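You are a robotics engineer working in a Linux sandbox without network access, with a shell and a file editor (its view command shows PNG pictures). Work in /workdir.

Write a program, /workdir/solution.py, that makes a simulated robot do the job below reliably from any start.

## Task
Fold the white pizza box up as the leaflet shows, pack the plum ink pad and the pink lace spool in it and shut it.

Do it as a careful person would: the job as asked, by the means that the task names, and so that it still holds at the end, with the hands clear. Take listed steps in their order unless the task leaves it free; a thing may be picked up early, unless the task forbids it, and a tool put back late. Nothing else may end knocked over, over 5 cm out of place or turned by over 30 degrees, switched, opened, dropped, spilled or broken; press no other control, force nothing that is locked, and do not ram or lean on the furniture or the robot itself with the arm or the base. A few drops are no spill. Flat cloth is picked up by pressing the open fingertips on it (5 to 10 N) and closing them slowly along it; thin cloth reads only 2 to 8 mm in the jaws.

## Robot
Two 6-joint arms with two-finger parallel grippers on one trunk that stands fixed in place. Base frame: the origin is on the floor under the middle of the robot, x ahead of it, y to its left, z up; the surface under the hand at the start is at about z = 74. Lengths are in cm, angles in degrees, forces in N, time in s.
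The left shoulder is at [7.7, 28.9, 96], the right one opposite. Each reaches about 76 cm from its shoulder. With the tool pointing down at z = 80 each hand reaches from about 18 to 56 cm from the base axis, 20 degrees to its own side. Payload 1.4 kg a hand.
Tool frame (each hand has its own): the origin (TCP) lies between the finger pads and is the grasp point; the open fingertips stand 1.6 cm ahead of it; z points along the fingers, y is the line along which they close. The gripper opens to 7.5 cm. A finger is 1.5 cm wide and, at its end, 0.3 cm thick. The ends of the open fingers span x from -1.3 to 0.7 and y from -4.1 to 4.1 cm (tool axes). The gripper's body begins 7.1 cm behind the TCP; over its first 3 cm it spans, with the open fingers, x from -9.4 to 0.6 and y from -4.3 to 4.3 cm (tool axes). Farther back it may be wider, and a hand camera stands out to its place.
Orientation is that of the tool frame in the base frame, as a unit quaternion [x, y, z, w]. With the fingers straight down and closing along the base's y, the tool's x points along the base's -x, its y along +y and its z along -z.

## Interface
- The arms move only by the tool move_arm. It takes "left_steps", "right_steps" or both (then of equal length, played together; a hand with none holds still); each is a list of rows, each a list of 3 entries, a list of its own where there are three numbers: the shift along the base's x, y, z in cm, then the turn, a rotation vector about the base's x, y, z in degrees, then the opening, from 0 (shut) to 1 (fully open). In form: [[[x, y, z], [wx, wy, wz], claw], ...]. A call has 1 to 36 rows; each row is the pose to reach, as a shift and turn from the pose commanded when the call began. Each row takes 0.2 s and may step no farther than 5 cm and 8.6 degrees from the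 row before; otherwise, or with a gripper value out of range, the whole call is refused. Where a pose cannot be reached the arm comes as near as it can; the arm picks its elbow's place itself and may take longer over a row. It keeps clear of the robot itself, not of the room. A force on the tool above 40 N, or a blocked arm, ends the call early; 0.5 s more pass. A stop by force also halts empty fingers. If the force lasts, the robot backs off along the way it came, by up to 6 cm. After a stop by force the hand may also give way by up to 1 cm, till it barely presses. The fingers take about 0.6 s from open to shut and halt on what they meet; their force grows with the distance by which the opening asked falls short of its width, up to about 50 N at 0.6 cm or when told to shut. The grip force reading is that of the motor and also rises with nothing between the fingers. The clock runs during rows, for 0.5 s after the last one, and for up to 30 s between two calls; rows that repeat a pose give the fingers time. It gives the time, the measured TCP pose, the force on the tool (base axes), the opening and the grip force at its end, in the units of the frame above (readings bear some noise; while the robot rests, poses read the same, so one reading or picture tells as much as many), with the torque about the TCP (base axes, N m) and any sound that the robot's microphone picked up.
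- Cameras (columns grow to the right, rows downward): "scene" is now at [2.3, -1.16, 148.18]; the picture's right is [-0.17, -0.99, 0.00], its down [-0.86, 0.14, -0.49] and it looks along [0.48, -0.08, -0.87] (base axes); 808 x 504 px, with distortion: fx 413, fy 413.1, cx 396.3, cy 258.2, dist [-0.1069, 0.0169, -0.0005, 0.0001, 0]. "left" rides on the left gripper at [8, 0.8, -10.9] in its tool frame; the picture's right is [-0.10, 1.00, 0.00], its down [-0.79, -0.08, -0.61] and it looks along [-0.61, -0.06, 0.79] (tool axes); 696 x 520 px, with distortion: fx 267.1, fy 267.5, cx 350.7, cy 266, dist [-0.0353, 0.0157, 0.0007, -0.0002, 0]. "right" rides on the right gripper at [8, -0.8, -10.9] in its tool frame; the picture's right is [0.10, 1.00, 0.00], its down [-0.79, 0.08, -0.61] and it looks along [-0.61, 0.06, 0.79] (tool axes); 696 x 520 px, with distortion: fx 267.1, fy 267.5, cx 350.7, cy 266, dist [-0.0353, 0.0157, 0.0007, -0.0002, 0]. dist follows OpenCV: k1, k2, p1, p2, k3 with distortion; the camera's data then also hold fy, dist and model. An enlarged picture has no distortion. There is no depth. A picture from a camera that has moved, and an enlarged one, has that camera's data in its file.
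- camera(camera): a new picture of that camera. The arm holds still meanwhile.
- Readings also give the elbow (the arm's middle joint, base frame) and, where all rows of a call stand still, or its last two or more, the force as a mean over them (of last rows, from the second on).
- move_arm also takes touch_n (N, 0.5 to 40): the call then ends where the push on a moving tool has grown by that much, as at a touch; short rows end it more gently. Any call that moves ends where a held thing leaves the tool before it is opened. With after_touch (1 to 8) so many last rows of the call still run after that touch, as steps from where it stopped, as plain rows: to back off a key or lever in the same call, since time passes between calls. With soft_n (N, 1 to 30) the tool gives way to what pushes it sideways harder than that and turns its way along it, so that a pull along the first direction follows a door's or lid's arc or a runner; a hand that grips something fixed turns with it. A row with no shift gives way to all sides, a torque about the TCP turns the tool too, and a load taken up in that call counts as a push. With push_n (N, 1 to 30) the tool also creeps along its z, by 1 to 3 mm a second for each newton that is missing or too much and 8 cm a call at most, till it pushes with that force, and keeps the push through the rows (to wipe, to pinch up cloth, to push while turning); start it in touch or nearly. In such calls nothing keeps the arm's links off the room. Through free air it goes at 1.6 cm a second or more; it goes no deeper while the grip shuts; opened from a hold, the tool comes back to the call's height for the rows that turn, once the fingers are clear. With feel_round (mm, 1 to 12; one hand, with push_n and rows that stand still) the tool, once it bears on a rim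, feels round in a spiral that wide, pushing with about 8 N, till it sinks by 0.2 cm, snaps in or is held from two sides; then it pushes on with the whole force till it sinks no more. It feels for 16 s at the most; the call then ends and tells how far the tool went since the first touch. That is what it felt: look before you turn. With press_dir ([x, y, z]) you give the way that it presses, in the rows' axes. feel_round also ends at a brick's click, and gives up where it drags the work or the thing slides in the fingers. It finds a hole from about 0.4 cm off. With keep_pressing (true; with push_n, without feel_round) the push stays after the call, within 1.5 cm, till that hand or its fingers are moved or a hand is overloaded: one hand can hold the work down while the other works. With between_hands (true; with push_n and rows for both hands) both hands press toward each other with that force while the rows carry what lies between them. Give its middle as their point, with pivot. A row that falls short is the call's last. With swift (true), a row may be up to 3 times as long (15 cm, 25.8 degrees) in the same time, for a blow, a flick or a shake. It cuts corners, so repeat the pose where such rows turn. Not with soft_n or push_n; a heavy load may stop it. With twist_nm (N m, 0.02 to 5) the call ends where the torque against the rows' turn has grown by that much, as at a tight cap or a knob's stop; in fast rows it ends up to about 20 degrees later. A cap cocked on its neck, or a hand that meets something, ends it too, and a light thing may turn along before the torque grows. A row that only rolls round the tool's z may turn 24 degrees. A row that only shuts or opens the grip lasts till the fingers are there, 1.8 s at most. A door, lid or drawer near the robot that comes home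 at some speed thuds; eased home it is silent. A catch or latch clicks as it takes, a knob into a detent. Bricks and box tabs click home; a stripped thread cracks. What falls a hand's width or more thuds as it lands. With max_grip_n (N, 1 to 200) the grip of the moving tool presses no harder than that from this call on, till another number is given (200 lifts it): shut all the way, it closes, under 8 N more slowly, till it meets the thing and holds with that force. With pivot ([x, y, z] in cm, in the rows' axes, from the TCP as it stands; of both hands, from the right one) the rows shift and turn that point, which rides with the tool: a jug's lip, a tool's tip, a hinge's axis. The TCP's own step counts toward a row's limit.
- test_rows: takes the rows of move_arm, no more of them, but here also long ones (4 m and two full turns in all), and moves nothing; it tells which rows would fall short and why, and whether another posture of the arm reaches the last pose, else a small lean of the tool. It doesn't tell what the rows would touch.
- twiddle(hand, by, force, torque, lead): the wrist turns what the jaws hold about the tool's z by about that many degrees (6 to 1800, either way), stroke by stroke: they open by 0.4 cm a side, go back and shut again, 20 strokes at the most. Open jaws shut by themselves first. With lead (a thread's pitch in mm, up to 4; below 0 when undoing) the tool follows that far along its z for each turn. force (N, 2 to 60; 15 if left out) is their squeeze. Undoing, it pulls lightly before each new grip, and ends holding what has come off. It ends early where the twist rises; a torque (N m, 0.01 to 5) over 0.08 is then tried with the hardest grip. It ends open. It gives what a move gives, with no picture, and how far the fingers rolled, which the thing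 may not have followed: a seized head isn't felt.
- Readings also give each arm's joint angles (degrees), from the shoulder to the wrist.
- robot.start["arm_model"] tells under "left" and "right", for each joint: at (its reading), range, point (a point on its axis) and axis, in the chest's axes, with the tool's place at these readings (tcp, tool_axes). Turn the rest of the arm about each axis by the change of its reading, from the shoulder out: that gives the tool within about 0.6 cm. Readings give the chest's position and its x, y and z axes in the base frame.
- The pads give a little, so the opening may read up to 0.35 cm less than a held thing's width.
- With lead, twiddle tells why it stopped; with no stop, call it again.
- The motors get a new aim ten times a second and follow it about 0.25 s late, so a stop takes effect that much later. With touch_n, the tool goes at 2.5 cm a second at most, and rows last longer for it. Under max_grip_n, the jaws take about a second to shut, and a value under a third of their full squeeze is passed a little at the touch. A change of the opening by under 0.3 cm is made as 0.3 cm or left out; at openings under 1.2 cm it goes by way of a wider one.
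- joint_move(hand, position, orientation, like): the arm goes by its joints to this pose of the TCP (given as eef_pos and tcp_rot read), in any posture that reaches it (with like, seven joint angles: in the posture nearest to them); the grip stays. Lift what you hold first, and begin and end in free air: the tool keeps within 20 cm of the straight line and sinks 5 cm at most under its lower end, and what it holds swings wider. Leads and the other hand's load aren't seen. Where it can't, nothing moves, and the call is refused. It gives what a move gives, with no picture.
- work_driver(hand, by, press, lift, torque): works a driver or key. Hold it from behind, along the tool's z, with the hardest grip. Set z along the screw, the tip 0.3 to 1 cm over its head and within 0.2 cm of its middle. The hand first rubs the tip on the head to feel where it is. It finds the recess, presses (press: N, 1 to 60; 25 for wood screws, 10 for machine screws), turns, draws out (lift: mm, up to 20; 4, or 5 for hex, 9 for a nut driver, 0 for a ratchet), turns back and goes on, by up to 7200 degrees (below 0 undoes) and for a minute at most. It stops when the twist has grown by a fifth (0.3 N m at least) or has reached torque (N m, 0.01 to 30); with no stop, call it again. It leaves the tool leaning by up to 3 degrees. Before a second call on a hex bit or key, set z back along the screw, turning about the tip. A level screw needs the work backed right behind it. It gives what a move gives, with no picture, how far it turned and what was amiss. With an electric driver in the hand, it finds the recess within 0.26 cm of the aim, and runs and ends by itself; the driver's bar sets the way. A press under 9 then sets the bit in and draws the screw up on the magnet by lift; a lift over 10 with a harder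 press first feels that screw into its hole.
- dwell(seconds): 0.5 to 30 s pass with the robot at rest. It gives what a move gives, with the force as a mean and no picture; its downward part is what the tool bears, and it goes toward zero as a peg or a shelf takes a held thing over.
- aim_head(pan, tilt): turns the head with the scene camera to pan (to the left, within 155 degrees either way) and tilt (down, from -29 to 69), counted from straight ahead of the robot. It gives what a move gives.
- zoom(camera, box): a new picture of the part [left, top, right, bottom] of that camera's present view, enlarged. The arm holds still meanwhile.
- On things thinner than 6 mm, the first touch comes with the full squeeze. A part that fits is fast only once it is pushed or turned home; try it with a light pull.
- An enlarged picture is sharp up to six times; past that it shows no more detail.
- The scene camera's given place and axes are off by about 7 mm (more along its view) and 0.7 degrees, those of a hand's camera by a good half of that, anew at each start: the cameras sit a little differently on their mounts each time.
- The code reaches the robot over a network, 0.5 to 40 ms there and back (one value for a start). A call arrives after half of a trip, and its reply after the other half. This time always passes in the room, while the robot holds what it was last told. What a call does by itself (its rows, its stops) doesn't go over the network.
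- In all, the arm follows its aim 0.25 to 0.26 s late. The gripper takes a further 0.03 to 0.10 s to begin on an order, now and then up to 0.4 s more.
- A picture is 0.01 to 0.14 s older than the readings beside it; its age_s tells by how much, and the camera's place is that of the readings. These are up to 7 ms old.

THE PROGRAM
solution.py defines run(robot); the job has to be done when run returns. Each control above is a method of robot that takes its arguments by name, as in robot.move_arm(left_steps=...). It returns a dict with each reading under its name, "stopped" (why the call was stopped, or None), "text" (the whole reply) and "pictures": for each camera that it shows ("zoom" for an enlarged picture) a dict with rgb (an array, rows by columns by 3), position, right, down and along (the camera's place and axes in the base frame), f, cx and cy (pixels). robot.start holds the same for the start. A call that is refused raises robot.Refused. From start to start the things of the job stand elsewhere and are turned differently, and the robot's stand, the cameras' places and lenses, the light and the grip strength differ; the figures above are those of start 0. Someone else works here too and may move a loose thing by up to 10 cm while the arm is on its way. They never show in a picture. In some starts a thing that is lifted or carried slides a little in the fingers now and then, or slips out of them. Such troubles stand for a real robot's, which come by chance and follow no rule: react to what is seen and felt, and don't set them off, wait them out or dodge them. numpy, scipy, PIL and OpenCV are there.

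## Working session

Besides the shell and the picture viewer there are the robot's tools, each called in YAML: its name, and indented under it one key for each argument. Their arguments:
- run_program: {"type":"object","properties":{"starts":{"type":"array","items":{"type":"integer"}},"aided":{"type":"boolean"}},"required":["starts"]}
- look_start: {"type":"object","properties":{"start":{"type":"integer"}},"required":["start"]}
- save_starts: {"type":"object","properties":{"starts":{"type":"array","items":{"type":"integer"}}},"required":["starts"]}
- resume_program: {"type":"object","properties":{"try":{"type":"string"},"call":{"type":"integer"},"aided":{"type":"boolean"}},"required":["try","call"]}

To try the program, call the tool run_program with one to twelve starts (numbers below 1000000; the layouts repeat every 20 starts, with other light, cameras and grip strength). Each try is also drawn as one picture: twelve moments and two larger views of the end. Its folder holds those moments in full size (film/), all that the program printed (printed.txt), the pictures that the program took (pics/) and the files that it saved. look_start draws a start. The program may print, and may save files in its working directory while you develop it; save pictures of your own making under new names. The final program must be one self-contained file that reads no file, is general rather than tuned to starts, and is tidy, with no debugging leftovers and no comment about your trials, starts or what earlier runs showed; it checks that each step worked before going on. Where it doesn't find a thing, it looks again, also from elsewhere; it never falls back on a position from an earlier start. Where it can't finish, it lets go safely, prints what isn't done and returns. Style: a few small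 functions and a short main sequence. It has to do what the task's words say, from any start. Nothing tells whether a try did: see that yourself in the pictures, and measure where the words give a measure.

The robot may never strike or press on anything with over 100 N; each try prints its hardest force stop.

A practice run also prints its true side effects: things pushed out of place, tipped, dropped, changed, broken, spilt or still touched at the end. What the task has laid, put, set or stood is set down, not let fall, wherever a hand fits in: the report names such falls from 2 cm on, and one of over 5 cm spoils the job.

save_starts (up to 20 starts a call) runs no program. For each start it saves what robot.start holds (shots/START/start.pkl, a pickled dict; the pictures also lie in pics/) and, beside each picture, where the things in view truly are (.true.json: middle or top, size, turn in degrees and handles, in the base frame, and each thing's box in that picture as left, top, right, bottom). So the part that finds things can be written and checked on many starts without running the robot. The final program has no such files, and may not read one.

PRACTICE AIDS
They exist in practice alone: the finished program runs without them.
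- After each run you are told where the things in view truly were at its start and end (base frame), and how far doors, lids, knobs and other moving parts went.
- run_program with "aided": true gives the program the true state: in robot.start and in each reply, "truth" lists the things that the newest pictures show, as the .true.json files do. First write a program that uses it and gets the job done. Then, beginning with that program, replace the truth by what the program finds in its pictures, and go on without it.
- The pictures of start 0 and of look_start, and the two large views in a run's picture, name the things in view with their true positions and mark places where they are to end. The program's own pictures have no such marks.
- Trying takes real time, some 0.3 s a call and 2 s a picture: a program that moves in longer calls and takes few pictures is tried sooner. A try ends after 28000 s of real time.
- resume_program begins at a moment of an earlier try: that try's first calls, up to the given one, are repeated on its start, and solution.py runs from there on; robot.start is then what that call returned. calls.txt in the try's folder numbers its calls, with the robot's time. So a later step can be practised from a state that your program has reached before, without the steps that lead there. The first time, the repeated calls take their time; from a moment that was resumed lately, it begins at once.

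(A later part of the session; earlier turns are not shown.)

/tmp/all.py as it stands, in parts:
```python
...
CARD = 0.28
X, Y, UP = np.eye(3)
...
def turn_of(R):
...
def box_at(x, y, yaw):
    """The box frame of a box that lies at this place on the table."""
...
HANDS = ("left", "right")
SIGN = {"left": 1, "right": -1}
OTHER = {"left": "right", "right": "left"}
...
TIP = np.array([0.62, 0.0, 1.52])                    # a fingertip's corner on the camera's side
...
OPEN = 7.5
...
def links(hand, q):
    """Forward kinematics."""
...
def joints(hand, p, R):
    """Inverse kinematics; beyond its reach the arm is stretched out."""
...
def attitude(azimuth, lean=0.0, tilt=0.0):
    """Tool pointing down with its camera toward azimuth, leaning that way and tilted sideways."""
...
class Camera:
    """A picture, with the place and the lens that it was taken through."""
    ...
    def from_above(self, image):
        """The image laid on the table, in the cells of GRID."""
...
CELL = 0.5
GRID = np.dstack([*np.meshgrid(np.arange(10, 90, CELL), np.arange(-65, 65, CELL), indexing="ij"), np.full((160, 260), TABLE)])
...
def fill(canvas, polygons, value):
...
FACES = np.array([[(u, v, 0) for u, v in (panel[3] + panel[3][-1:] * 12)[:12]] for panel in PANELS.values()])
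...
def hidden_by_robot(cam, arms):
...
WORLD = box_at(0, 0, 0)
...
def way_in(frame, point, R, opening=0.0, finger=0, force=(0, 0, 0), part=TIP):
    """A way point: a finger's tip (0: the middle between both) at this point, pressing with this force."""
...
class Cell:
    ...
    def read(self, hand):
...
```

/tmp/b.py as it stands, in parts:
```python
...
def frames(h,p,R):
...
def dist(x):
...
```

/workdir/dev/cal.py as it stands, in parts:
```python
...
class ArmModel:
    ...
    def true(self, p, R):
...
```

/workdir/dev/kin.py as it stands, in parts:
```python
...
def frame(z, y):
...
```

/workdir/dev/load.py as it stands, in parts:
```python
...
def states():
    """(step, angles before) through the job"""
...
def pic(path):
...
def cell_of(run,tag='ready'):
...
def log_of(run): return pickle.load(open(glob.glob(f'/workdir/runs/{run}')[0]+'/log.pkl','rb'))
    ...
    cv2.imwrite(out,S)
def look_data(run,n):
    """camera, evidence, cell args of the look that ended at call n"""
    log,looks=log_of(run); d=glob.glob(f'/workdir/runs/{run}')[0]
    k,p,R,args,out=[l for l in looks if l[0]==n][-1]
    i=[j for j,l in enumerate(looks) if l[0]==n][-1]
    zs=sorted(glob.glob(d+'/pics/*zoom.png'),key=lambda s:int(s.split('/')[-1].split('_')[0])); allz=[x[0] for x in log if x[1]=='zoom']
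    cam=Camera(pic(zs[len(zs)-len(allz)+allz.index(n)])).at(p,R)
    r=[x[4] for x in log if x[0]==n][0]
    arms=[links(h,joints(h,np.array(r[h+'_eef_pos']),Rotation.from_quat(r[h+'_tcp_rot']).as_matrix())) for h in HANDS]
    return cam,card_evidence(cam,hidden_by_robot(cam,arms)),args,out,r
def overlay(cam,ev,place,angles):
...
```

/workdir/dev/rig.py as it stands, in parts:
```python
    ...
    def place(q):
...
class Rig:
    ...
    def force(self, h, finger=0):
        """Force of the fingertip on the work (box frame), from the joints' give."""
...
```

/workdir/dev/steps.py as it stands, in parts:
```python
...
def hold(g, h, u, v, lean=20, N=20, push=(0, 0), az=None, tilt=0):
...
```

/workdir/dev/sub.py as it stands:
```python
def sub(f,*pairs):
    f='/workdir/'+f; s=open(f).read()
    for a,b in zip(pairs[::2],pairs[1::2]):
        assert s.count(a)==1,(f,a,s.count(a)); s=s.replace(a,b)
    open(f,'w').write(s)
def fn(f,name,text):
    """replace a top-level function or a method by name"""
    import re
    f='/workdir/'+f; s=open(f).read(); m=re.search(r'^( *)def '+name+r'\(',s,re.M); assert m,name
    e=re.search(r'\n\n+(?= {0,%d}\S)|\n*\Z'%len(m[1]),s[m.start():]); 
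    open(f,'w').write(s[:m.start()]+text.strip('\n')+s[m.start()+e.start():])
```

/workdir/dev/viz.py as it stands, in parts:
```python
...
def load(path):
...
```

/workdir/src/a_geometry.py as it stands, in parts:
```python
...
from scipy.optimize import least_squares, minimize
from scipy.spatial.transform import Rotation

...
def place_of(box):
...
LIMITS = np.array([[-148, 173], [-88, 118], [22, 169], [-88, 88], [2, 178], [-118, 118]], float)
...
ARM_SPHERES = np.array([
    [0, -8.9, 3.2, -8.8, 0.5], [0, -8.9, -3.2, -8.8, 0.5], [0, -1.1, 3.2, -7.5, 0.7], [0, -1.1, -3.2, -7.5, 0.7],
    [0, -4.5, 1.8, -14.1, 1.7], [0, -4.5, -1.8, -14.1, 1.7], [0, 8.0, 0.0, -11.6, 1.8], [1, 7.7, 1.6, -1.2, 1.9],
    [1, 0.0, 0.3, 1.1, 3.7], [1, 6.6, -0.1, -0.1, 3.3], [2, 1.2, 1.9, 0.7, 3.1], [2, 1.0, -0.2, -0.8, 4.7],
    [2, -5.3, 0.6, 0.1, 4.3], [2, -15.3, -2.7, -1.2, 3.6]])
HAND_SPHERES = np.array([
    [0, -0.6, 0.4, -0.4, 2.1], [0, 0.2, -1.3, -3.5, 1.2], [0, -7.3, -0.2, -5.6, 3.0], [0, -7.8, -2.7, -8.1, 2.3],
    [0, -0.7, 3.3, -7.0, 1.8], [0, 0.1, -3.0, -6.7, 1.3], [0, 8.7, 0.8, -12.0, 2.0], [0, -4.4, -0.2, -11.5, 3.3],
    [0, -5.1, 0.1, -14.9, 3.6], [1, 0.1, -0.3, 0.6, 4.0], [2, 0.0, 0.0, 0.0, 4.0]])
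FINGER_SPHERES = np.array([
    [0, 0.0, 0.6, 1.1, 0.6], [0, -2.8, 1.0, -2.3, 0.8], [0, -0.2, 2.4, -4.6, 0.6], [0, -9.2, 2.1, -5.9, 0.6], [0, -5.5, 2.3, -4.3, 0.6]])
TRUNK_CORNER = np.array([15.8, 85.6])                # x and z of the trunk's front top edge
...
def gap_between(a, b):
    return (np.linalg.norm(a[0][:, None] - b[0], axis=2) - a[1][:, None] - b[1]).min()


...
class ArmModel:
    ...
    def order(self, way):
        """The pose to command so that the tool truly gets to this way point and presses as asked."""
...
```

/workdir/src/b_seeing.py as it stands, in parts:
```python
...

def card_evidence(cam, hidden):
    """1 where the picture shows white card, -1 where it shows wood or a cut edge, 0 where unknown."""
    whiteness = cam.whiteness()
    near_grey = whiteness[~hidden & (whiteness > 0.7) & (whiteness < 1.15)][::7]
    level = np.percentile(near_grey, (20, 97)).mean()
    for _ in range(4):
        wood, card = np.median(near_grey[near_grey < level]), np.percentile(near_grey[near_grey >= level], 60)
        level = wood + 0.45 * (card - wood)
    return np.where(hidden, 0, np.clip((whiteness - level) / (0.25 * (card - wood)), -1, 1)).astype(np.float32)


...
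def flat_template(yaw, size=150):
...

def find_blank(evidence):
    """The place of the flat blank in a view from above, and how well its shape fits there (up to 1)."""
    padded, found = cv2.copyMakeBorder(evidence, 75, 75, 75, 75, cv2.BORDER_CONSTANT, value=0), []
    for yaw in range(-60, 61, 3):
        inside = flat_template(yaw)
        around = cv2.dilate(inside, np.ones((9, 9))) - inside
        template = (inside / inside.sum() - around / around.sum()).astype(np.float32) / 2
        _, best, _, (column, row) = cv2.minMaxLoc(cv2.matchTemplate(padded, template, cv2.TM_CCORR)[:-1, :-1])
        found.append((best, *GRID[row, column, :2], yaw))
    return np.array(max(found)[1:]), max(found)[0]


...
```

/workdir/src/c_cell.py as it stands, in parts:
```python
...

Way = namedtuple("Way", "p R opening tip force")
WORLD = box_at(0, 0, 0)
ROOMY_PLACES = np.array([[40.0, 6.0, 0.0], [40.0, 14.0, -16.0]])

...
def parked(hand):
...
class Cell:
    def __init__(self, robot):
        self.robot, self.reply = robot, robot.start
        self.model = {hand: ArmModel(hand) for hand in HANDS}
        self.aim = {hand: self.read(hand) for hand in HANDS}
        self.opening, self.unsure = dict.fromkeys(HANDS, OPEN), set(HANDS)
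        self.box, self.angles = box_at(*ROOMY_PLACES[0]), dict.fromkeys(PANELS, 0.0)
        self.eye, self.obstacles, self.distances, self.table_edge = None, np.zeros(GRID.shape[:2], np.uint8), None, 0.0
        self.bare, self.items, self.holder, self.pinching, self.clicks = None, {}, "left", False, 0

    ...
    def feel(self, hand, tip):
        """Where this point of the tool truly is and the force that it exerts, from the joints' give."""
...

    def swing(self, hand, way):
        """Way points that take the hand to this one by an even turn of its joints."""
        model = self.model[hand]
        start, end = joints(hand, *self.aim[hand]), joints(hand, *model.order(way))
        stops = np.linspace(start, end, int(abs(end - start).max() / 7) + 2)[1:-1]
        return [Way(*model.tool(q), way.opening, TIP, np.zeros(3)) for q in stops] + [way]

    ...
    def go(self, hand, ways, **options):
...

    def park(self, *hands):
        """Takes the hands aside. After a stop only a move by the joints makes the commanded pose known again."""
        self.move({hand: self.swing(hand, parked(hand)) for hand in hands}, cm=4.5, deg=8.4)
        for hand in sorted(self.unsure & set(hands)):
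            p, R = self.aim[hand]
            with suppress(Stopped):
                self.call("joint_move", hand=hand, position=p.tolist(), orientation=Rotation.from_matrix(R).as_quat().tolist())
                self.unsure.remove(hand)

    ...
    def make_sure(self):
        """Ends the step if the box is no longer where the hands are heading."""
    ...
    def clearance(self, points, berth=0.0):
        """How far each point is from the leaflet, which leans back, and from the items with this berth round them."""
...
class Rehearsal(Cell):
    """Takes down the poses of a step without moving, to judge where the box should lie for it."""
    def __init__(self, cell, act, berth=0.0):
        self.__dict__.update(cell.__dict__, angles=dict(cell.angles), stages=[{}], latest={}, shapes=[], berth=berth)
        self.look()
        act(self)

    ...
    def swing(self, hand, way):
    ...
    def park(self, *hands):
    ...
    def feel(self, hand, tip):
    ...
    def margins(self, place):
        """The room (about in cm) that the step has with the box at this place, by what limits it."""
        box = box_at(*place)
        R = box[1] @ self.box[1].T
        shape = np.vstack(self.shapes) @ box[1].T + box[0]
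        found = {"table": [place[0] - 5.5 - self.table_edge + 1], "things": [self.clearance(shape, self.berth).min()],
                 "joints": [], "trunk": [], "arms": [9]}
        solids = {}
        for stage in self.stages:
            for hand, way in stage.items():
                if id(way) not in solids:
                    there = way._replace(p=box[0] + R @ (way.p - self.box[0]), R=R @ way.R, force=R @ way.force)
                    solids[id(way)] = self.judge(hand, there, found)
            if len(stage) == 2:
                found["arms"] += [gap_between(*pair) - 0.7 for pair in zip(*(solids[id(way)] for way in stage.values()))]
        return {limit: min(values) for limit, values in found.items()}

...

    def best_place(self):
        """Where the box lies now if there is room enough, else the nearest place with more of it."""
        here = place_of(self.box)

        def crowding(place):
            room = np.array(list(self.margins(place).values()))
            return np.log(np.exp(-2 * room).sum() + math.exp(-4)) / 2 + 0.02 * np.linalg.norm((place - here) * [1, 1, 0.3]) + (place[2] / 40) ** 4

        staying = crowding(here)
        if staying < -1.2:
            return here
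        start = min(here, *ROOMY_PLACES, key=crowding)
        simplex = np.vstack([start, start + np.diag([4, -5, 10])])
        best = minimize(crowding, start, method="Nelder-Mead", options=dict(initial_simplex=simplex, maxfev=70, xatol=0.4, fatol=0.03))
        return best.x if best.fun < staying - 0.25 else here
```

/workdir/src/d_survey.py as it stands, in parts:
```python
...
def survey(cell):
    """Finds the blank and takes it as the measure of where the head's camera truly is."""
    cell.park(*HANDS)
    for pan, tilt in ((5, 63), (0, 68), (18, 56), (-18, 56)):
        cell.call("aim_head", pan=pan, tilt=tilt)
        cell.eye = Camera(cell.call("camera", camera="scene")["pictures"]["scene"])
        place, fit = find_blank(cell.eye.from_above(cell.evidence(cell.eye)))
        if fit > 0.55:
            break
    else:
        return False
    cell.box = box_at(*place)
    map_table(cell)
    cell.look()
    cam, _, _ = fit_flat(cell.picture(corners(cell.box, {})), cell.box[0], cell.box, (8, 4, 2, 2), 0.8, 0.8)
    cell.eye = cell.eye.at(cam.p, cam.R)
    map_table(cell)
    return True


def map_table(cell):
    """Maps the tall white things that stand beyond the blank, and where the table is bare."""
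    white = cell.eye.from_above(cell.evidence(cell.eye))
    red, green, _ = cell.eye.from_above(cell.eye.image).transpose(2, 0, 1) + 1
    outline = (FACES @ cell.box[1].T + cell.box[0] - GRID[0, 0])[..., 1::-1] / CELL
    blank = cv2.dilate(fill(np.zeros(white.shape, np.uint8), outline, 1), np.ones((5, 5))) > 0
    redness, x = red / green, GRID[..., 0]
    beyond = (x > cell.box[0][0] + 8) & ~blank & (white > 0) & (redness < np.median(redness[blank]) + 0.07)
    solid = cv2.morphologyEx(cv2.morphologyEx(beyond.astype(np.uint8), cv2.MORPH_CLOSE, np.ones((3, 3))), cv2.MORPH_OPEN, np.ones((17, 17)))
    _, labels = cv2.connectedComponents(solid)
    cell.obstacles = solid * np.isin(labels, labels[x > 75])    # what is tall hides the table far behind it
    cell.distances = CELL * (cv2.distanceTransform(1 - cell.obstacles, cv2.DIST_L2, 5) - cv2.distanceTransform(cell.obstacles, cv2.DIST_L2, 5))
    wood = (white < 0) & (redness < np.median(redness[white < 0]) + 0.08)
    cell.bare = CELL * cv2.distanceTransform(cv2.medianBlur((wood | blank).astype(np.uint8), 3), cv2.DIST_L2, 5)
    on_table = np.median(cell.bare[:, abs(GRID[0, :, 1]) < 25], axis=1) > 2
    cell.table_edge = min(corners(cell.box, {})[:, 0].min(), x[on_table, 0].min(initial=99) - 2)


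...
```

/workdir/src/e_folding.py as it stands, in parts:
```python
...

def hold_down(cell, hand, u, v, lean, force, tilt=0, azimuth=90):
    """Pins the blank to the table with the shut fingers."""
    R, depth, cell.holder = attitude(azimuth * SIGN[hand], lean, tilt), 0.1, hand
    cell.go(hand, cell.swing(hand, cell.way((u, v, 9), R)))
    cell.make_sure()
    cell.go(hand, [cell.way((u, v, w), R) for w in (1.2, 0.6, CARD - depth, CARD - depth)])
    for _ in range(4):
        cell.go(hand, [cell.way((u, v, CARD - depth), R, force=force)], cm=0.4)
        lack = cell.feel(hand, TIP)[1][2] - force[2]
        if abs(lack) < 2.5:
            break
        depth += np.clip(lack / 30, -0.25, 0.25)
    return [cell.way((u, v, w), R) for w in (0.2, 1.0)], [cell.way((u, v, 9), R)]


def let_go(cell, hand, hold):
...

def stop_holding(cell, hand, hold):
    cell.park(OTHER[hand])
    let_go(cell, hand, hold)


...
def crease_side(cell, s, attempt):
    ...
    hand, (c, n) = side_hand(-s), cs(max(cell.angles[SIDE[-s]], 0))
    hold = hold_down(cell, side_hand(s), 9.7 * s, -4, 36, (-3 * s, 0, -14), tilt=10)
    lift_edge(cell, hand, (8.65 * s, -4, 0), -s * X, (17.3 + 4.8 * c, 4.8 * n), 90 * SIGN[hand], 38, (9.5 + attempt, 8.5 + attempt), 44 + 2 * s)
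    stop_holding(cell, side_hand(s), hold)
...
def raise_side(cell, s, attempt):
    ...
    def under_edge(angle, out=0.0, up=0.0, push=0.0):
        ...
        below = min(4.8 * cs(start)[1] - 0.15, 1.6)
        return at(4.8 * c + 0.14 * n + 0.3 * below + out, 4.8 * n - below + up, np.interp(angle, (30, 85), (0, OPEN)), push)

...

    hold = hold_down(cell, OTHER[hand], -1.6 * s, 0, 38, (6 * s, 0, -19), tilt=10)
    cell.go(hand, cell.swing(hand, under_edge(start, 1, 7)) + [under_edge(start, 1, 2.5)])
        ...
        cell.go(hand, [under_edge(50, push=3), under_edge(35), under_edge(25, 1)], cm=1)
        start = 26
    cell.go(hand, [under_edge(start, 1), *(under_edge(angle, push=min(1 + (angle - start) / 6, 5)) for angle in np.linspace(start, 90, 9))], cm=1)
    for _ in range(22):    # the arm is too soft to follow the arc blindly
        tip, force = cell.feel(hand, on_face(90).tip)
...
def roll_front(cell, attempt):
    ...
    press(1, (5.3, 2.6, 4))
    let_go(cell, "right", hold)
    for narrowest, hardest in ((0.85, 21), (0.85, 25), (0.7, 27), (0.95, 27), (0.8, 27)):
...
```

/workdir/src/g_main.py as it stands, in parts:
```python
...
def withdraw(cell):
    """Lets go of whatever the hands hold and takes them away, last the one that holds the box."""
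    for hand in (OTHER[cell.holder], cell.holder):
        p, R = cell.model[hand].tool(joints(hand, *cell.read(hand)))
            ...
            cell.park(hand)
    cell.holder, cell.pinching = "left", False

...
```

```bash
cd /workdir && cat dev/evalfit.py; cat > /tmp/t.py <<'E'
__name__='x'
exec(open('/workdir/dev/load.py').read())
def levels(cam,hidden):
    whiteness = cam.whiteness()
    near_grey = whiteness[~hidden & (whiteness > 0.7) & (whiteness < 1.15)][::7]
    level = np.percentile(near_grey, (20, 97)).mean()
    for _ in range(4):
        wood, card = np.median(near_grey[near_grey < level]), np.percentile(near_grey[near_grey >= level], 60)
        level = wood + 0.45 * (card - wood)
    c=np.percentile(near_grey,97)
    for _ in range(3): c=np.percentile(near_grey[near_grey>0.9*c],60)
    return wood,card,wood/card,c
L=[]
for d in sorted(glob.glob('/workdir/shots/*/start.pkl')):
    st=pickle.load(open(d,'rb')); cam=Camera(st['pictures']['scene'])
    arms=[links(h,joints(h,np.array(st[h+'_eef_pos']),Rotation.from_quat(st[h+'_tcp_rot']).as_matrix())) for h in HANDS]
    L.append(levels(cam,hidden_by_robot(cam,arms)))
print((np.array(L).T*100).round().astype(int))
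E
python3 /tmp/t.py
```

```text
"""evalfit.py thresh run...: refit all looks that have free creases, compare with truth"""
exec(open('/workdir/dev/load.py').read())
from collections import defaultdict
NAMES = {"left side": "far", "right side": "near", "left front ear": "far front ear", "right front ear": "near front ear", "left back ear": "far back ear", "right back ear": "near back ear", "front wall": "front", "wall top": "top", "inner wall": "inner", "back wall": "back", "lid": "lid", "lid flap": "flap", "left lid wing": "far wing", "right lid wing": "near wing"}
err=defaultdict(list); T=[]; dp=[]
for run in sys.argv[2:]:
    log,looks=log_of(run); marks=pickle.load(open(glob.glob(f'/workdir/runs/{run}')[0]+'/marks.pkl','rb'))
    obst=cell_of(run,list(marks)[-1]).obstacles if marks else np.zeros(GRID.shape[:2],np.uint8)
    seen={}; at={}
    for n,c,w,a,r in log:
        t=r.get('truth') or []; t=t['things'] if isinstance(t,dict) else t
        for x in t:
            if x['name'][16:] in NAMES and 'now' in x: seen[NAMES[x['name'][16:]]]=(x['now'],n)
            if x['name']=='white pizza box' and 'centre' in x: seen['place']=np.array([*x['centre'][:2],(x['yaw']+360)%360-180])
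        at[n]=dict(seen)
    for l in looks:
        if not l[3][2]: continue
        n=l[0]; cam,ev,(place,angles,free),out,r=look_data(run,n)
        rows, columns = np.array([(20, 90), (20, 170), (80, 90), (80, 170)]).T
        lift = cv2.getPerspectiveTransform(np.float32([columns, rows]).T.copy(), np.float32(cam.pixels(GRID[rows, columns])))
        t=time.time(); new=fit_box(cam,ev,cv2.warpPerspective(obst, lift, cam.image.shape[1::-1]),place,angles,free); T.append(time.time()-t)
        if 'place' in at[n]: dp.append((out[0]-at[n]['place'],new[0]-at[n]['place']))
        for k in free:
            if k in at[n] and n-at[n][k][1]<7:
                e=(out[1][k]-at[n][k][0],new[1][k]-at[n][k][0]); err[k].append(e)
                if abs(e[1])>float(sys.argv[1]): print(run,n,k,f'true {at[n][k][0]:.0f} old {out[1][k]:.0f} new {new[1][k]:.0f} fit {new[2]:.2f}')
for k,e in err.items(): e=np.array(e); print(k.ljust(15),len(e),'median',np.median(e,0).round(1),'max',abs(e).max(0).round(1))
print('time',np.mean(T).round(1),np.max(T).round(1),'place',np.mean(dp,0).ravel(),np.std(dp,0).ravel())
[[ 76  80  79  80  86  78  81  74  75  79  83  76  78  84  93  80  78  75  82  77  72  75  83  78  75  74  81  78  82  79  85  76  83  74  78  78  80  75  82  73]
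 [ 93  98  98  97  94  95  98  90  90  96 100  92  94 102  98  96  96  91 101  94  89  93 101  95  93  91  99  94 100  96 105  91 102  91  94  94  97  93  99  88]
 [ 82  82  81  82  91  82  83  83  83  82  83  83  83  83  96  83  82  82  81  82  82  81  82  82  81  82  81  82  82  82  81  83  82  82  82  82  83  81  83  83]
 [ 93  98  98  97  87  95  98  90  90  96 100  92  94 102  97  96  96  91 101  94  89  93 101  95  93  91  99  94 100  96 105  91 102  91  94  94  97  93  99  88]]
```

```bash
cd /workdir && cat > /tmp/t.py <<'E'
__name__='x'
exec(open('/workdir/dev/load.py').read())
def levels(cam,hidden):
    whiteness = cam.whiteness()
    near_grey = whiteness[~hidden & (whiteness > 0.7) & (whiteness < 1.15)][::7]
    level = np.percentile(near_grey, (20, 97)).mean()
    for _ in range(4):
        wood, card = np.median(near_grey[near_grey < level]), np.percentile(near_grey[near_grey >= level], 60)
        level = wood + 0.45 * (card - wood)
    c=np.percentile(near_grey,97)
    c=np.median(near_grey[near_grey>0.945*c])
    c=np.median(near_grey[near_grey>0.945*c])
    return wood,card,c,np.percentile(near_grey,97)
L=[]
for d in sorted(glob.glob('/workdir/shots/*/start.pkl')):
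    st=pickle.load(open(d,'rb')); cam=Camera(st['pictures']['scene'])
    arms=[links(h,joints(h,np.array(st[h+'_eef_pos']),Rotation.from_quat(st[h+'_tcp_rot']).as_matrix())) for h in HANDS]
    L.append(levels(cam,hidden_by_robot(cam,arms)))
print((np.array(L).T*100).round().astype(int))
for run in ('088_start26','083_start24'):
    log,looks=log_of(run); L=[]
    for l in looks[::2]:
        cam,ev,args,out,r=look_data(run,l[0]); L.append(levels(cam,ev==0))
    L=np.array(L); print(run); print((L.T*100).round().astype(int))
E
python3 /tmp/t.py
```

```text
[[ 76  80  79  80  86  78  81  74  75  79  83  76  78  84  93  80  78  75  82  77  72  75  83  78  75  74  81  78  82  79  85  76  83  74  78  78  80  75  82  73]
 [ 93  98  98  97  94  95  98  90  90  96 100  92  94 102  98  96  96  91 101  94  89  93 101  95  93  91  99  94 100  96 105  91 102  91  94  94  97  93  99  88]
 [ 92  97 107  97  94  95  98  90  90  96 109  92  94 102  97  96 104  91 109 103  88 101 101  94  92  90 108  94 108 104 113  91 109  90  94  94  97  99  98  88]
 [ 95 100 107  99  95  97 104  93  94  98 109  97  96 105 100  98 104  93 109 104  95 101 103  97  96  94 108  98 108 104 113  93 109  94  97  96 101  99 101  94]]
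088_start26
[[74 74 73 73 73 73 73 73 73 73 73 73 72 87 87 73 72 87 87 87 73]
 [90 90 90 90 90 90 91 90 91 91 91 91 92 92 92 91 92 92 92 92 91]
 [90 90 90 90 90 90 90 90 90 90 90 90 91 91 91 91 91 91 91 91 91]
 [92 92 92 92 92 92 92 91 92 92 92 92 93 93 93 92 93 93 93 93 92]]
083_start24
[[75 75 75 75 75 75 75 75 75 75 75 75 75 75 75 75 75 75 75 75 76 75 75 74 75 75 75 75 75 75 75 76 76 76 76 75 75 76]
 [93 93 93 93 93 93 93 93 93 93 93 93 93 93 93 93 93 93 93 92 93 92 92 93 92 93 92 92 92 91 93 92 92 91 91 91 91 92]
 [92 92 93 93 93 93 93 93 93 93 93 93 93 93 93 93 93 92 92 92 92 92 92 92 92 92 91 92 92 91 92 92 91 91 91 91 91 92]
 [93 93 93 93 93 94 94 94 94 94 94 93 93 93 93 93 93 93 93 93 93 93 93 93 93 93 93 93 93 93 93 92 92 93 92 93 92 93]]
```

```bash
cd /workdir && cat > /tmp/t.py <<'E'
__name__='x'
exec(open('/workdir/dev/load.py').read())
L=[]
for d in sorted(glob.glob('/workdir/shots/*/start.pkl')):
    st=pickle.load(open(d,'rb')); cam=Camera(st['pictures']['scene'])
    arms=[links(h,joints(h,np.array(st[h+'_eef_pos']),Rotation.from_quat(st[h+'_tcp_rot']).as_matrix())) for h in HANDS]
    hid=hidden_by_robot(cam,arms)
    above=cam.from_above(np.where(hid,0,cam.whiteness()).astype(np.float32))
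    a=above[45:100]; w=np.percentile(a[a>0.65],25)/0.82
    tj=json.load(open(glob.glob(d[:-9]+'pics/*scene.true.json')[0])); tj=tj['things'] if isinstance(tj,dict) else tj
    b=[t for t in tj if t['name']=='white pizza box'][0]; box=box_at(*b['centre'][:2],b['yaw']+180)
    m=fill(np.zeros(above.shape,np.uint8),(FACES@box[1].T+box[0]-GRID[0,0])[...,1::-1]/CELL,1)>0
    L.append((w,np.median(above[m&(above>0.65)])))
L=np.array(L); print((L.T*100).round().astype(int)); print((L[:,0]/L[:,1]).round(2))
E
python3 /tmp/t.py
```

```text
[[ 94 100  97  98  88  94  99  90  91  96 101  93  95 107  98  98  96  93 101  93  86  95 100  95 107  92  99  94  99  97 103  92 101  90  95  96  99  93 103  89]
 [ 94  98  97  98  87  96  98  92  92  97 102  93  95 104  97  97  96  92 101  94  89  94 101  95  95  91  99  95 100  97 106  93 102  91  96  95  99  93 100  88]]
[1.01 1.03 1.   0.99 1.01 0.98 1.01 0.98 0.99 0.98 0.99 1.   1.   1.03 1.   1.01 1.   1.01 1.   1.   0.97 1.01 0.99 1.   1.13 1.   1.   1.   0.99 1.   0.98 0.99 0.99 0.99 0.98 1.01 1.   1.   1.03
 1.01]
```

```bash
cd /workdir
cat > /tmp/e.py <<'E'
exec(open('/workdir/dev/sub.py').read())
fn('src/b_seeing.py','card_evidence','''
def card_evidence(cam, hidden, white):
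    """1 where the picture is as white as card, -1 where it shows wood or a cut edge, 0 where unknown."""
    return np.where(hidden, 0, np.clip((cam.whiteness() / white - 0.9) / 0.045, -1, 1)).astype(np.float32)
''')
fn('src/b_seeing.py','find_blank','''
def find_blank(cam, hidden):
    """How well the flat blank's shape is found (up to 1), how white it is there, and its place."""
    found = []
    for white in (0.88, 0.94, 1.0, 1.06):
        padded = cv2.copyMakeBorder(cam.from_above(card_evidence(cam, hidden, white)), 75, 75, 75, 75, cv2.BORDER_CONSTANT, value=0)
        for yaw in range(-60, 61, 3):
            inside = flat_template(yaw)
            around = cv2.dilate(inside, np.ones((9, 9))) - inside
            template = (inside / inside.sum() - around / around.sum()).astype(np.float32) / 2
            _, best, _, (column, row) = cv2.minMaxLoc(cv2.matchTemplate(padded, template, cv2.TM_CCORR)[:-1, :-1])
            found.append((best, white, (*GRID[row, column, :2], yaw)))
    return max(found)
''')
fn('src/c_cell.py','evidence','''
    def hidden(self, cam):
        return hidden_by_robot(cam, [links(hand, joints(hand, *self.read(hand))) for hand in HANDS])

    def evidence(self, cam):
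        return card_evidence(cam, self.hidden(cam), self.white)
''')
sub('src/d_survey.py','''        place, fit = find_blank(cell.eye.from_above(cell.evidence(cell.eye)))''','''        fit, cell.white, place = find_blank(cell.eye, cell.hidden(cell.eye))''',
'''    white = cell.eye.from_above(cell.evidence(cell.eye))
    red, green, _ = cell.eye.from_above(cell.eye.image).transpose(2, 0, 1) + 1
    outline = (FACES @ cell.box[1].T + cell.box[0] - GRID[0, 0])[..., 1::-1] / CELL
    blank = cv2.dilate(fill(np.zeros(white.shape, np.uint8), outline, 1), np.ones((5, 5))) > 0
''','''    outline = (FACES @ cell.box[1].T + cell.box[0] - GRID[0, 0])[..., 1::-1] / CELL
    blank = cv2.dilate(fill(np.zeros(GRID.shape[:2], np.uint8), outline, 1), np.ones((5, 5))) > 0
    cell.white = np.percentile(cell.eye.from_above(cell.eye.whiteness())[blank], 65)
    white = cell.eye.from_above(cell.evidence(cell.eye))
    red, green, _ = cell.eye.from_above(cell.eye.image).transpose(2, 0, 1) + 1
''')
sub('src/c_cell.py','''self.bare, self.items, self.holder, self.pinching, self.clicks = None, {}, "left", False, 0''','''self.white, self.bare, self.items, self.hold, self.pinching, self.clicks = 1.0, None, {}, None, False, 0''',
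'''Way = namedtuple("Way", "p R opening tip force")
''','''Way = namedtuple("Way", "p R opening tip force")
Hold = namedtuple("Hold", "hand way")
''')
fn('src/e_folding.py','hold_down','''
def hold_down(cell, hand, u, v, lean, force, tilt=0, azimuth=90):
    """Pins the blank to the table with the shut fingers."""
    R, depth = attitude(azimuth * SIGN[hand], lean, tilt), 0.1
    cell.go(hand, cell.swing(hand, cell.way((u, v, 9), R)))
    cell.make_sure()
    cell.go(hand, [cell.way((u, v, w), R) for w in (1.2, 0.6, CARD - depth, CARD - depth)])
    for _ in range(4):
        cell.hold = Hold(hand, cell.way((u, v, CARD - depth), R, force=force))
        cell.go(hand, [cell.hold.way], cm=0.4)
        lack = cell.feel(hand, TIP)[1][2] - force[2]
        if abs(lack) < 2.5:
            break
        depth += np.clip(lack / 30, -0.25, 0.25)
''')
fn('src/e_folding.py','let_go','''
def let_go(cell):
    hand, way = cell.hold
    lifted = [way._replace(p=way.p + w * UP, force=np.zeros(3)) for w in (0.1, 1, 9)]
    cell.go(hand, lifted[:2], cm=0.5)
    cell.hold = None
    cell.go(hand, lifted[2:])
    cell.park(hand)
''')
fn('src/e_folding.py','stop_holding','''
def stop_holding(cell):
    cell.park(OTHER[cell.hold.hand])
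    let_go(cell)
''')
import re
s=open('/workdir/src/e_folding.py').read()
s=s.replace('hold = hold_down(','hold_down(')
s=re.sub(r'stop_holding\(cell, .*, hold\)','stop_holding(cell)',s).replace('let_go(cell, "right", hold)','let_go(cell)')
open('/workdir/src/e_folding.py','w').write(s)
sub('src/g_main.py','''    for hand in (OTHER[cell.holder], cell.holder):''','''    holder = cell.hold.hand if cell.hold else "left"
    for hand in (OTHER[holder], holder):''','''cell.holder, cell.pinching = "left", False''','''cell.hold, cell.pinching = None, False''')
sub('src/e_folding.py','''        start = 26
    cell.go(hand, [under_edge(start, 1), *(''','''        start = 26
    cell.go(OTHER[hand], [cell.hold.way._replace(force=cell.box[1] @ (1.5 * s, 0, -18))], cm=0.6)
    cell.go(hand, [under_edge(start, 1), *(''',
'''np.interp(angle, (30, 85), (0, OPEN)), push)''','''np.interp(angle, (30, 70 - 15 * s), (0, OPEN)), push)''',
'''(6 * s, 0, -19), tilt=10)''','''(5 * s, 0, -19), tilt=10)''')
sub('dev/load.py','''card_evidence(cam,hidden_by_robot(cam,arms))''','''card_evidence(cam,hidden_by_robot(cam,arms),white_of(run))''','def look_data(run,n):','''import functools
@functools.lru_cache
def white_of(run):
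    d=glob.glob(f'/workdir/runs/{run}')[0]; w=Camera(pic(sorted(glob.glob(d+'/pics/*zoom.png'))[0])).whiteness(); w=w[(w>.7)&(w<1.15)]
    c=np.percentile(w,90)
    for _ in range(2): c=np.median(w[w>0.93*c])
    return c
def look_data(run,n):''')
E
python3 /tmp/e.py; grep -n "holder" src/*.py; ls runs | grep -c . ; for r in runs/*/marks.pkl; do python3 - <<E
import pickle
m=pickle.load(open('$r','rb')); 
if any('measure the right' in k or k=='ready' for k in m): print('$r')
E
done
```

```text
src/g_main.py:30:    holder = cell.hold.hand if cell.hold else "left"
src/g_main.py:31:    for hand in (OTHER[holder], holder):
96
runs/058_start21/marks.pkl
runs/058_start22/marks.pkl
runs/058_start26/marks.pkl
runs/058_start28/marks.pkl
runs/078_start23/marks.pkl
runs/078_start24/marks.pkl
runs/080_start23/marks.pkl
runs/080_start24/marks.pkl
runs/083_start23/marks.pkl
runs/083_start24/marks.pkl
runs/084_start23/marks.pkl
runs/084_start26/marks.pkl
runs/088_start21/marks.pkl
runs/088_start26/marks.pkl
```

```bash
cd /workdir && cat > /tmp/e.py <<'E'
exec(open('/workdir/dev/sub.py').read())
sub('src/c_cell.py','stages=[{}], latest={}, shapes=[], berth=berth)','stages=[{}], latest={}, swung=[], shapes=[], berth=berth)',
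'''    def swing(self, hand, way):
        return [way]
''','''    def swing(self, hand, way):
        self.swung.append(way)
        return [way]
''',
'''    def park(self, *hands):
        self.stages.append(''','''    def park(self, *hands):
        self.swung += [way for hand, way in self.stages[-1].items() if hand in hands]
        self.stages.append(''',
'''self.judge(hand, there, found)''','''self.judge(hand, there, any(way is other for other in self.swung), found)''')
fn('src/c_cell.py','judge','''
    def judge(self, hand, way, swung, found):
        """Notes the room that the arm has at a way point and on its swing there. Returns its spheres, as told and as they truly are."""
        told, true, rest = (joints(hand, *pose) for pose in (self.model[hand].order(way), way[:2], parked(hand)[:2]))
        fingers = np.vstack([(FINGER_SPHERES + [0, 0, way.opening / 2, 0, 0]) * [1, 1, side, 1, 1] for side in (1, -1)])
        found["table"].append(2 + (way.p[0] - self.table_edge - 1) * np.clip(-way.force[2] / 8, 0, 1))
        found["joints"].append((np.minimum(told - LIMITS[:, 0], LIMITS[:, 1] - told) / [3, 3, 7, 3, 3, 3]).min() - math.dist(links(hand, true).p, way.p))
        told, true = ([links(hand, q + share * (rest - q)).frames for share in (SWING_SHARES if swung else (0,))] for q in (told, true))
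        centres, radii = spheres(HAND_SPHERES, told + true)
        beyond = centres[:, ::2] - TRUNK_CORNER
        found["trunk"].append((np.hypot(*np.maximum(beyond, 0).T) + np.minimum(beyond.max(1), 0) - radii).min() - 0.5)
        centres, radii = spheres(np.vstack([HAND_SPHERES[2:], fingers]), true)
        found["things"].append((self.clearance(centres) - radii).min())
        return [spheres(np.vstack([ARM_SPHERES, fingers]), postures) for postures in (told, true)]
''')
sub('src/c_cell.py','''ROOMY_PLACES = np''','''SWING_SHARES = (0, 0.06, 0.12, 0.2, 0.3, 0.42)
ROOMY_PLACES = np''')
fn('src/a_geometry.py','spheres','''
def spheres(table, postures):
    """Centres and radii of the table's spheres in all these postures, each given by its three frames."""
    p, R = (np.array([[frame[part] for frame in frames] for frames in postures])[:, table[:, 0].astype(int)] for part in (0, 1))
    return (p + (R @ table[:, 1:4, None])[..., 0]).reshape(-1, 3), np.tile(table[:, 4], len(postures))
''')
sub('src/a_geometry.py','''    return (np.linalg.norm(a[0][:, None] - b[0], axis=2) - a[1][:, None] - b[1]).min()''','''    return (cdist(a[0], b[0]) - a[1][:, None] - b[1]).min()''',
'from scipy.spatial.transform import Rotation','from scipy.spatial.distance import cdist\nfrom scipy.spatial.transform import Rotation')
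fn('src/c_cell.py','best_place','''
    def best_place(self):
        """Where the box lies now if there is room enough, else the nearest place with more of it."""
        here = place_of(self.box)

        def crowding(place):
            room = np.array(list(self.margins(place).values()))
            detour = np.linalg.norm((place - np.array([here, ROOMY_PLACES[0]])) * [1, 1, 0.3], axis=1).sum()
            return np.log(np.exp(-2 * room).sum() + math.exp(-4)) / 2 + 0.012 * detour + (place[2] / 40) ** 4

        if min(self.margins(here).values()) > 0.9:
            return here
        start = min(here, *ROOMY_PLACES, key=crowding)
        simplex = np.vstack([start, start + np.diag([4, -5, 10])])
        best = minimize(crowding, start, method="Nelder-Mead", options=dict(initial_simplex=simplex, maxfev=70, xatol=0.4, fatol=0.03))
        return best.x if best.fun < crowding(here) - 0.25 else here
''')
E
python3 /tmp/e.py
cat > dev/room.py <<'E'
"""room.py pick [room] [models]: best places and margins of the steps in the hard rooms"""
__name__='x'
exec(open('/workdir/dev/load.py').read())
TAG='move the pink lace spool out of the way'
def models(which='21,22,23,24,26,28'):
    runs={'21':('088_start21',TAG),'22':('058_start22','ready'),'23':('084_start23',TAG),'24':('083_start24',TAG),'26':('088_start26',TAG),'28':('058_start28','ready')}
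    return {k:cell_of(*runs[k]).model for k in which.split(',')}
def rooms():
    c=cell_of('088_start26',TAG); c.items={}; yield 'far table',c,(51.3,12.8,11)
    c=cell_of('088_start21',TAG); c.items={}; yield 'near leaflet',c,(33,0,22)
    c=cell_of('084_start23',TAG); c.items={}; yield 'layout 3',c,(33,-2,7)
def show(pick='.',only='',which='21,26'):
    S=states()
    for name,cell,start in rooms():
        if only not in name: continue
        out={}
        for key,model in models(which).items():
            cell.model=model; p=np.array(start,float)
            for st,ang in S:
                if not re.search(pick,st.what): continue
                cell.angles=dict(ang); cell.box=box_at(*p)
                r=Rehearsal(cell,partial(st.act,attempt=0)); q=r.best_place(); m=r.margins(q)
                out.setdefault(st.what,[]).append(((' '.join(f'{v:.0f}' for v in q) if abs(q-p).max()>.01 else '=')+' '+' '.join(f'{k[:2]}{v:.1f}' for k,v in m.items() if v<1.2)).ljust(27)); p=q
        print(name,which)
        for k,v in out.items(): print('  ',k[:22].ljust(23),'|'.join(v))
if len(sys.argv)>1 and sys.argv[0].endswith('room.py'): show(*sys.argv[1:])
E
time (python3 dev/room.py "side" "far table" 21,22,23,24,26,28 > /tmp/o1 & python3 dev/room.py side "near" 21,22,23,24,26,28 > /tmp/o2; wait); cat /tmp/o1 /tmp/o2
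```

```text
far table 21,22,23,24,26,28
   crease the near side    44 11 10                   |43 10 15                   |43 10 17                   |43 10 15                   |48 6 27                    |42 4 23                    
   crease the far side     =                          |=                          |=                          |=                          |44 6 13                    |=                          
   stand the far side up   =                          |= ar0.9                    |40 10 -3                   |40 13 -9                   |40 11 -18 ar0.7            |40 14 -8 ar1.0             
   stand the near side up  = ar1.0                    |42 10 -15                  |=                          |= ar1.0                    |= ar-0.1                   |= ar1.2                    
near leaflet 21,22,23,24,26,28
   crease the near side    =                          |=                          |=                          |=                          |= ar1.1                    |=                          
   crease the far side     =                          |=                          |=                          |=                          |=                          |=                          
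   stand the far side up   30 0 1                     |30 1 -1                    |29 1 -2                    |30 2 -7                    |33 -9 25 ar0.2             |29 3 -3                    
   stand the near side up  41 13 -10                  |40 12 -11                  |40 13 -12                  |40 13 -15                  |40 13 -19 ar-0.0           |40 14 -14                  
real	0m51.335s
user	1m35.605s
sys	0m0.252s
```

```bash
cd /workdir && cat > dev/why.py <<'E'
"""why.py pick x y yaw [models]: the stages with least arm-arm / trunk room"""
exec(open('/workdir/dev/room.py').read())
def why(pick,place,which,n=2):
    cell=cell_of('088_start21',TAG); cell.items={}
    for st,ang in states():
        if not re.search(pick,st.what): continue
        print(st.what)
        for key,model in models(which).items():
            cell.model=model; cell.angles=dict(ang); cell.box=box_at(*place); r=Rehearsal(cell,partial(st.act,attempt=0)); rows=[]; tr=[]
            loc=lambda w:(cell.box[1].T@(w.p+w.R@w.tip-cell.box[0])).round(1)
            for i,stage in enumerate(r.stages):
                S={}
                for h,w in stage.items():
                    f={k:[] for k in ('table','joints','trunk','things')}; sw=any(w is o for o in r.swung); S[h]=r.judge(h,w,sw,f); tr.append((f['trunk'][0],i,h,loc(w),sw))
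                if len(S)==2:
                    for k,(a,b) in enumerate(zip(S['left'],S['right'])):
                        D=cdist(a[0],b[0])-a[1][:,None]-b[1]; ia,ib=np.unravel_index(D.argmin(),D.shape)
                        rows.append((D.min()-.7,i,'told true'.split()[k],divmod(ia,24),divmod(ib,24),loc(stage['left']),loc(stage['right'])))
            for x in sorted(rows,key=lambda x:x[0])[:n]: print('  ',key,f'{x[0]:.1f}',x[1],x[2],*[tuple(map(int,y)) for y in x[3:5]],*x[5:])
            x=min(tr,key=lambda x:x[0]); print('      trunk',f'{x[0]:.1f}',*x[1:])
if sys.argv[0].endswith('why.py'): why(sys.argv[1],np.array(sys.argv[2:5],float),sys.argv[5] if len(sys.argv)>5 else '21,23,26')
E
python3 dev/why.py stand 36 4 0 21,22,23,24,26,28; python3 - <<'E'
import sys; sys.argv=['x']
exec(open('/workdir/dev/room.py').read())
for k,m in models().items():
    for h in HANDS:
        w=way_in(WORLD,(40,4,1),attitude(90*SIGN[h],38)); p,R=m[h].order(w); pal=np.array([-9.4,0,-6]); print(k,h,(p-w.p).round(1),turn_of(R@w.R.T).round(0),(p+R@pal-w.p-w.R@pal).round(1))
E
```

```text
stand the far side up
   21 2.3 20 told (0, 22) (0, 9) [5.5 0.3 2. ] [-1.6  0.   0.2]
   21 2.3 18 told (0, 22) (0, 9) [6.6 0.3 3.3] [-1.6  0.   0.2]
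      trunk 7.9 12 right [-1.6  0.   0.2] False
   22 2.3 18 told (0, 22) (0, 9) [6.6 0.3 3.3] [-1.6  0.   0.2]
   22 2.3 20 told (0, 22) (0, 9) [5.5 0.3 2. ] [-1.6  0.   0.2]
      trunk 9.7 12 right [-1.6  0.   0.2] False
   23 2.3 18 told (0, 22) (0, 9) [6.6 0.3 3.3] [-1.6  0.   0.2]
   23 2.4 17 told (0, 22) (0, 9) [7.3 0.3 3.7] [-1.6  0.   0.2]
      trunk 10.2 12 right [-1.6  0.   0.2] False
   24 1.0 18 told (0, 22) (0, 9) [6.6 0.3 3.3] [-1.6  0.   0.2]
   24 1.1 17 told (0, 22) (0, 9) [7.3 0.3 3.7] [-1.6  0.   0.2]
      trunk 10.1 12 right [-1.6  0.   0.2] False
   26 -1.1 18 told (0, 22) (0, 9) [6.6 0.3 3.3] [-1.6  0.   0.2]
   26 -1.1 17 told (0, 22) (0, 9) [7.3 0.3 3.7] [-1.6  0.   0.2]
      trunk 10.4 12 right [-1.6  0.   0.2] False
   28 0.6 18 told (0, 22) (0, 9) [6.6 0.3 3.3] [-1.6  0.   0.2]
   28 0.7 17 told (0, 22) (0, 9) [7.3 0.3 3.7] [-1.6  0.   0.2]
      trunk 11.7 2 right [-1.6  0.   1.2] False
stand the near side up
   21 1.4 20 told (0, 20) (0, 19) [ 1.6 -0.   0.2] [-5.5 -0.3  2. ]
   21 1.9 19 told (0, 23) (0, 19) [ 1.6 -0.   0.2] [-6.1 -0.3  2.8]
      trunk -2.2 6 right [-14.9  -0.3   2.7] False
   22 1.3 20 told (0, 22) (0, 21) [ 1.6 -0.   0.2] [-5.5 -0.3  2. ]
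   22 1.6 19 told (0, 23) (0, 19) [ 1.6 -0.   0.2] [-6.1 -0.3  2.8]
      trunk -0.4 6 right [-14.9  -0.3   2.7] False
   23 1.1 20 told (0, 22) (0, 21) [ 1.6 -0.   0.2] [-5.5 -0.3  2. ]
   23 1.8 19 told (0, 22) (0, 21) [ 1.6 -0.   0.2] [-6.1 -0.3  2.8]
      trunk -0.3 6 right [-14.9  -0.3   2.7] False
   24 0.6 20 told (0, 22) (0, 21) [ 1.6 -0.   0.2] [-5.5 -0.3  2. ]
   24 1.1 19 told (0, 22) (0, 21) [ 1.6 -0.   0.2] [-6.1 -0.3  2.8]
      trunk -0.3 6 right [-14.9  -0.3   2.7] False
   26 -1.1 20 told (0, 23) (0, 20) [ 1.6 -0.   0.2] [-5.5 -0.3  2. ]
   26 -0.1 19 told (0, 23) (0, 20) [ 1.6 -0.   0.2] [-6.1 -0.3  2.8]
      trunk -0.3 6 right [-14.9  -0.3   2.7] False
   28 0.9 20 told (0, 1) (0, 23) [ 1.6 -0.   0.2] [-5.5 -0.3  2. ]
   28 1.1 19 told (0, 1) (0, 23) [ 1.6 -0.   0.2] [-6.1 -0.3  2.8]
      trunk -0.3 6 right [-14.9  -0.3   2.7] False
21 left [-1.8 -1.5  0.5] [-3.  0.  1.] [-1.6 -1.   0.7]
21 right [-1.6 -0.1  0.4] [ 1. -1.  0.] [-1.8 -0.4  0.5]
22 left [ 0.3 -1.1  0.3] [-2. -1. -1.] [ 0.1 -0.8  0.4]
22 right [0.2 0.1 0.4] [ 1. -0. -3.] [ 0.4 -0.   0.4]
23 left [ 1.1 -0.2  0.4] [-1. -2. -1.] [ 0.6 -0.   0.5]
23 right [0.8 1.6 1. ] [ 3. -1. -1.] [0.8 1.  1.2]
24 left [-0.1 -0.1 -0.2] [ 1. -1. -2.] [-0.3 -0.3 -0.3]
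24 right [-0.   0.4  0.1] [2. 1. 2.] [0.1 0.1 0.2]
26 left [-0.6 -2.2  1.3] [-3. -6. -2.] [-1.8 -1.6  1.4]
26 right [-0.  -1.  -0.3] [-0.  3.  0.] [ 0.6 -0.9 -0.3]
28 left [ 1.3  0.8 -0.2] [ 0.  1. -0.] [ 1.4  0.7 -0.2]
28 right [ 1.2  0.5 -0.4] [-2.  5. -3.] [ 2.4  0.7 -0.5]
```

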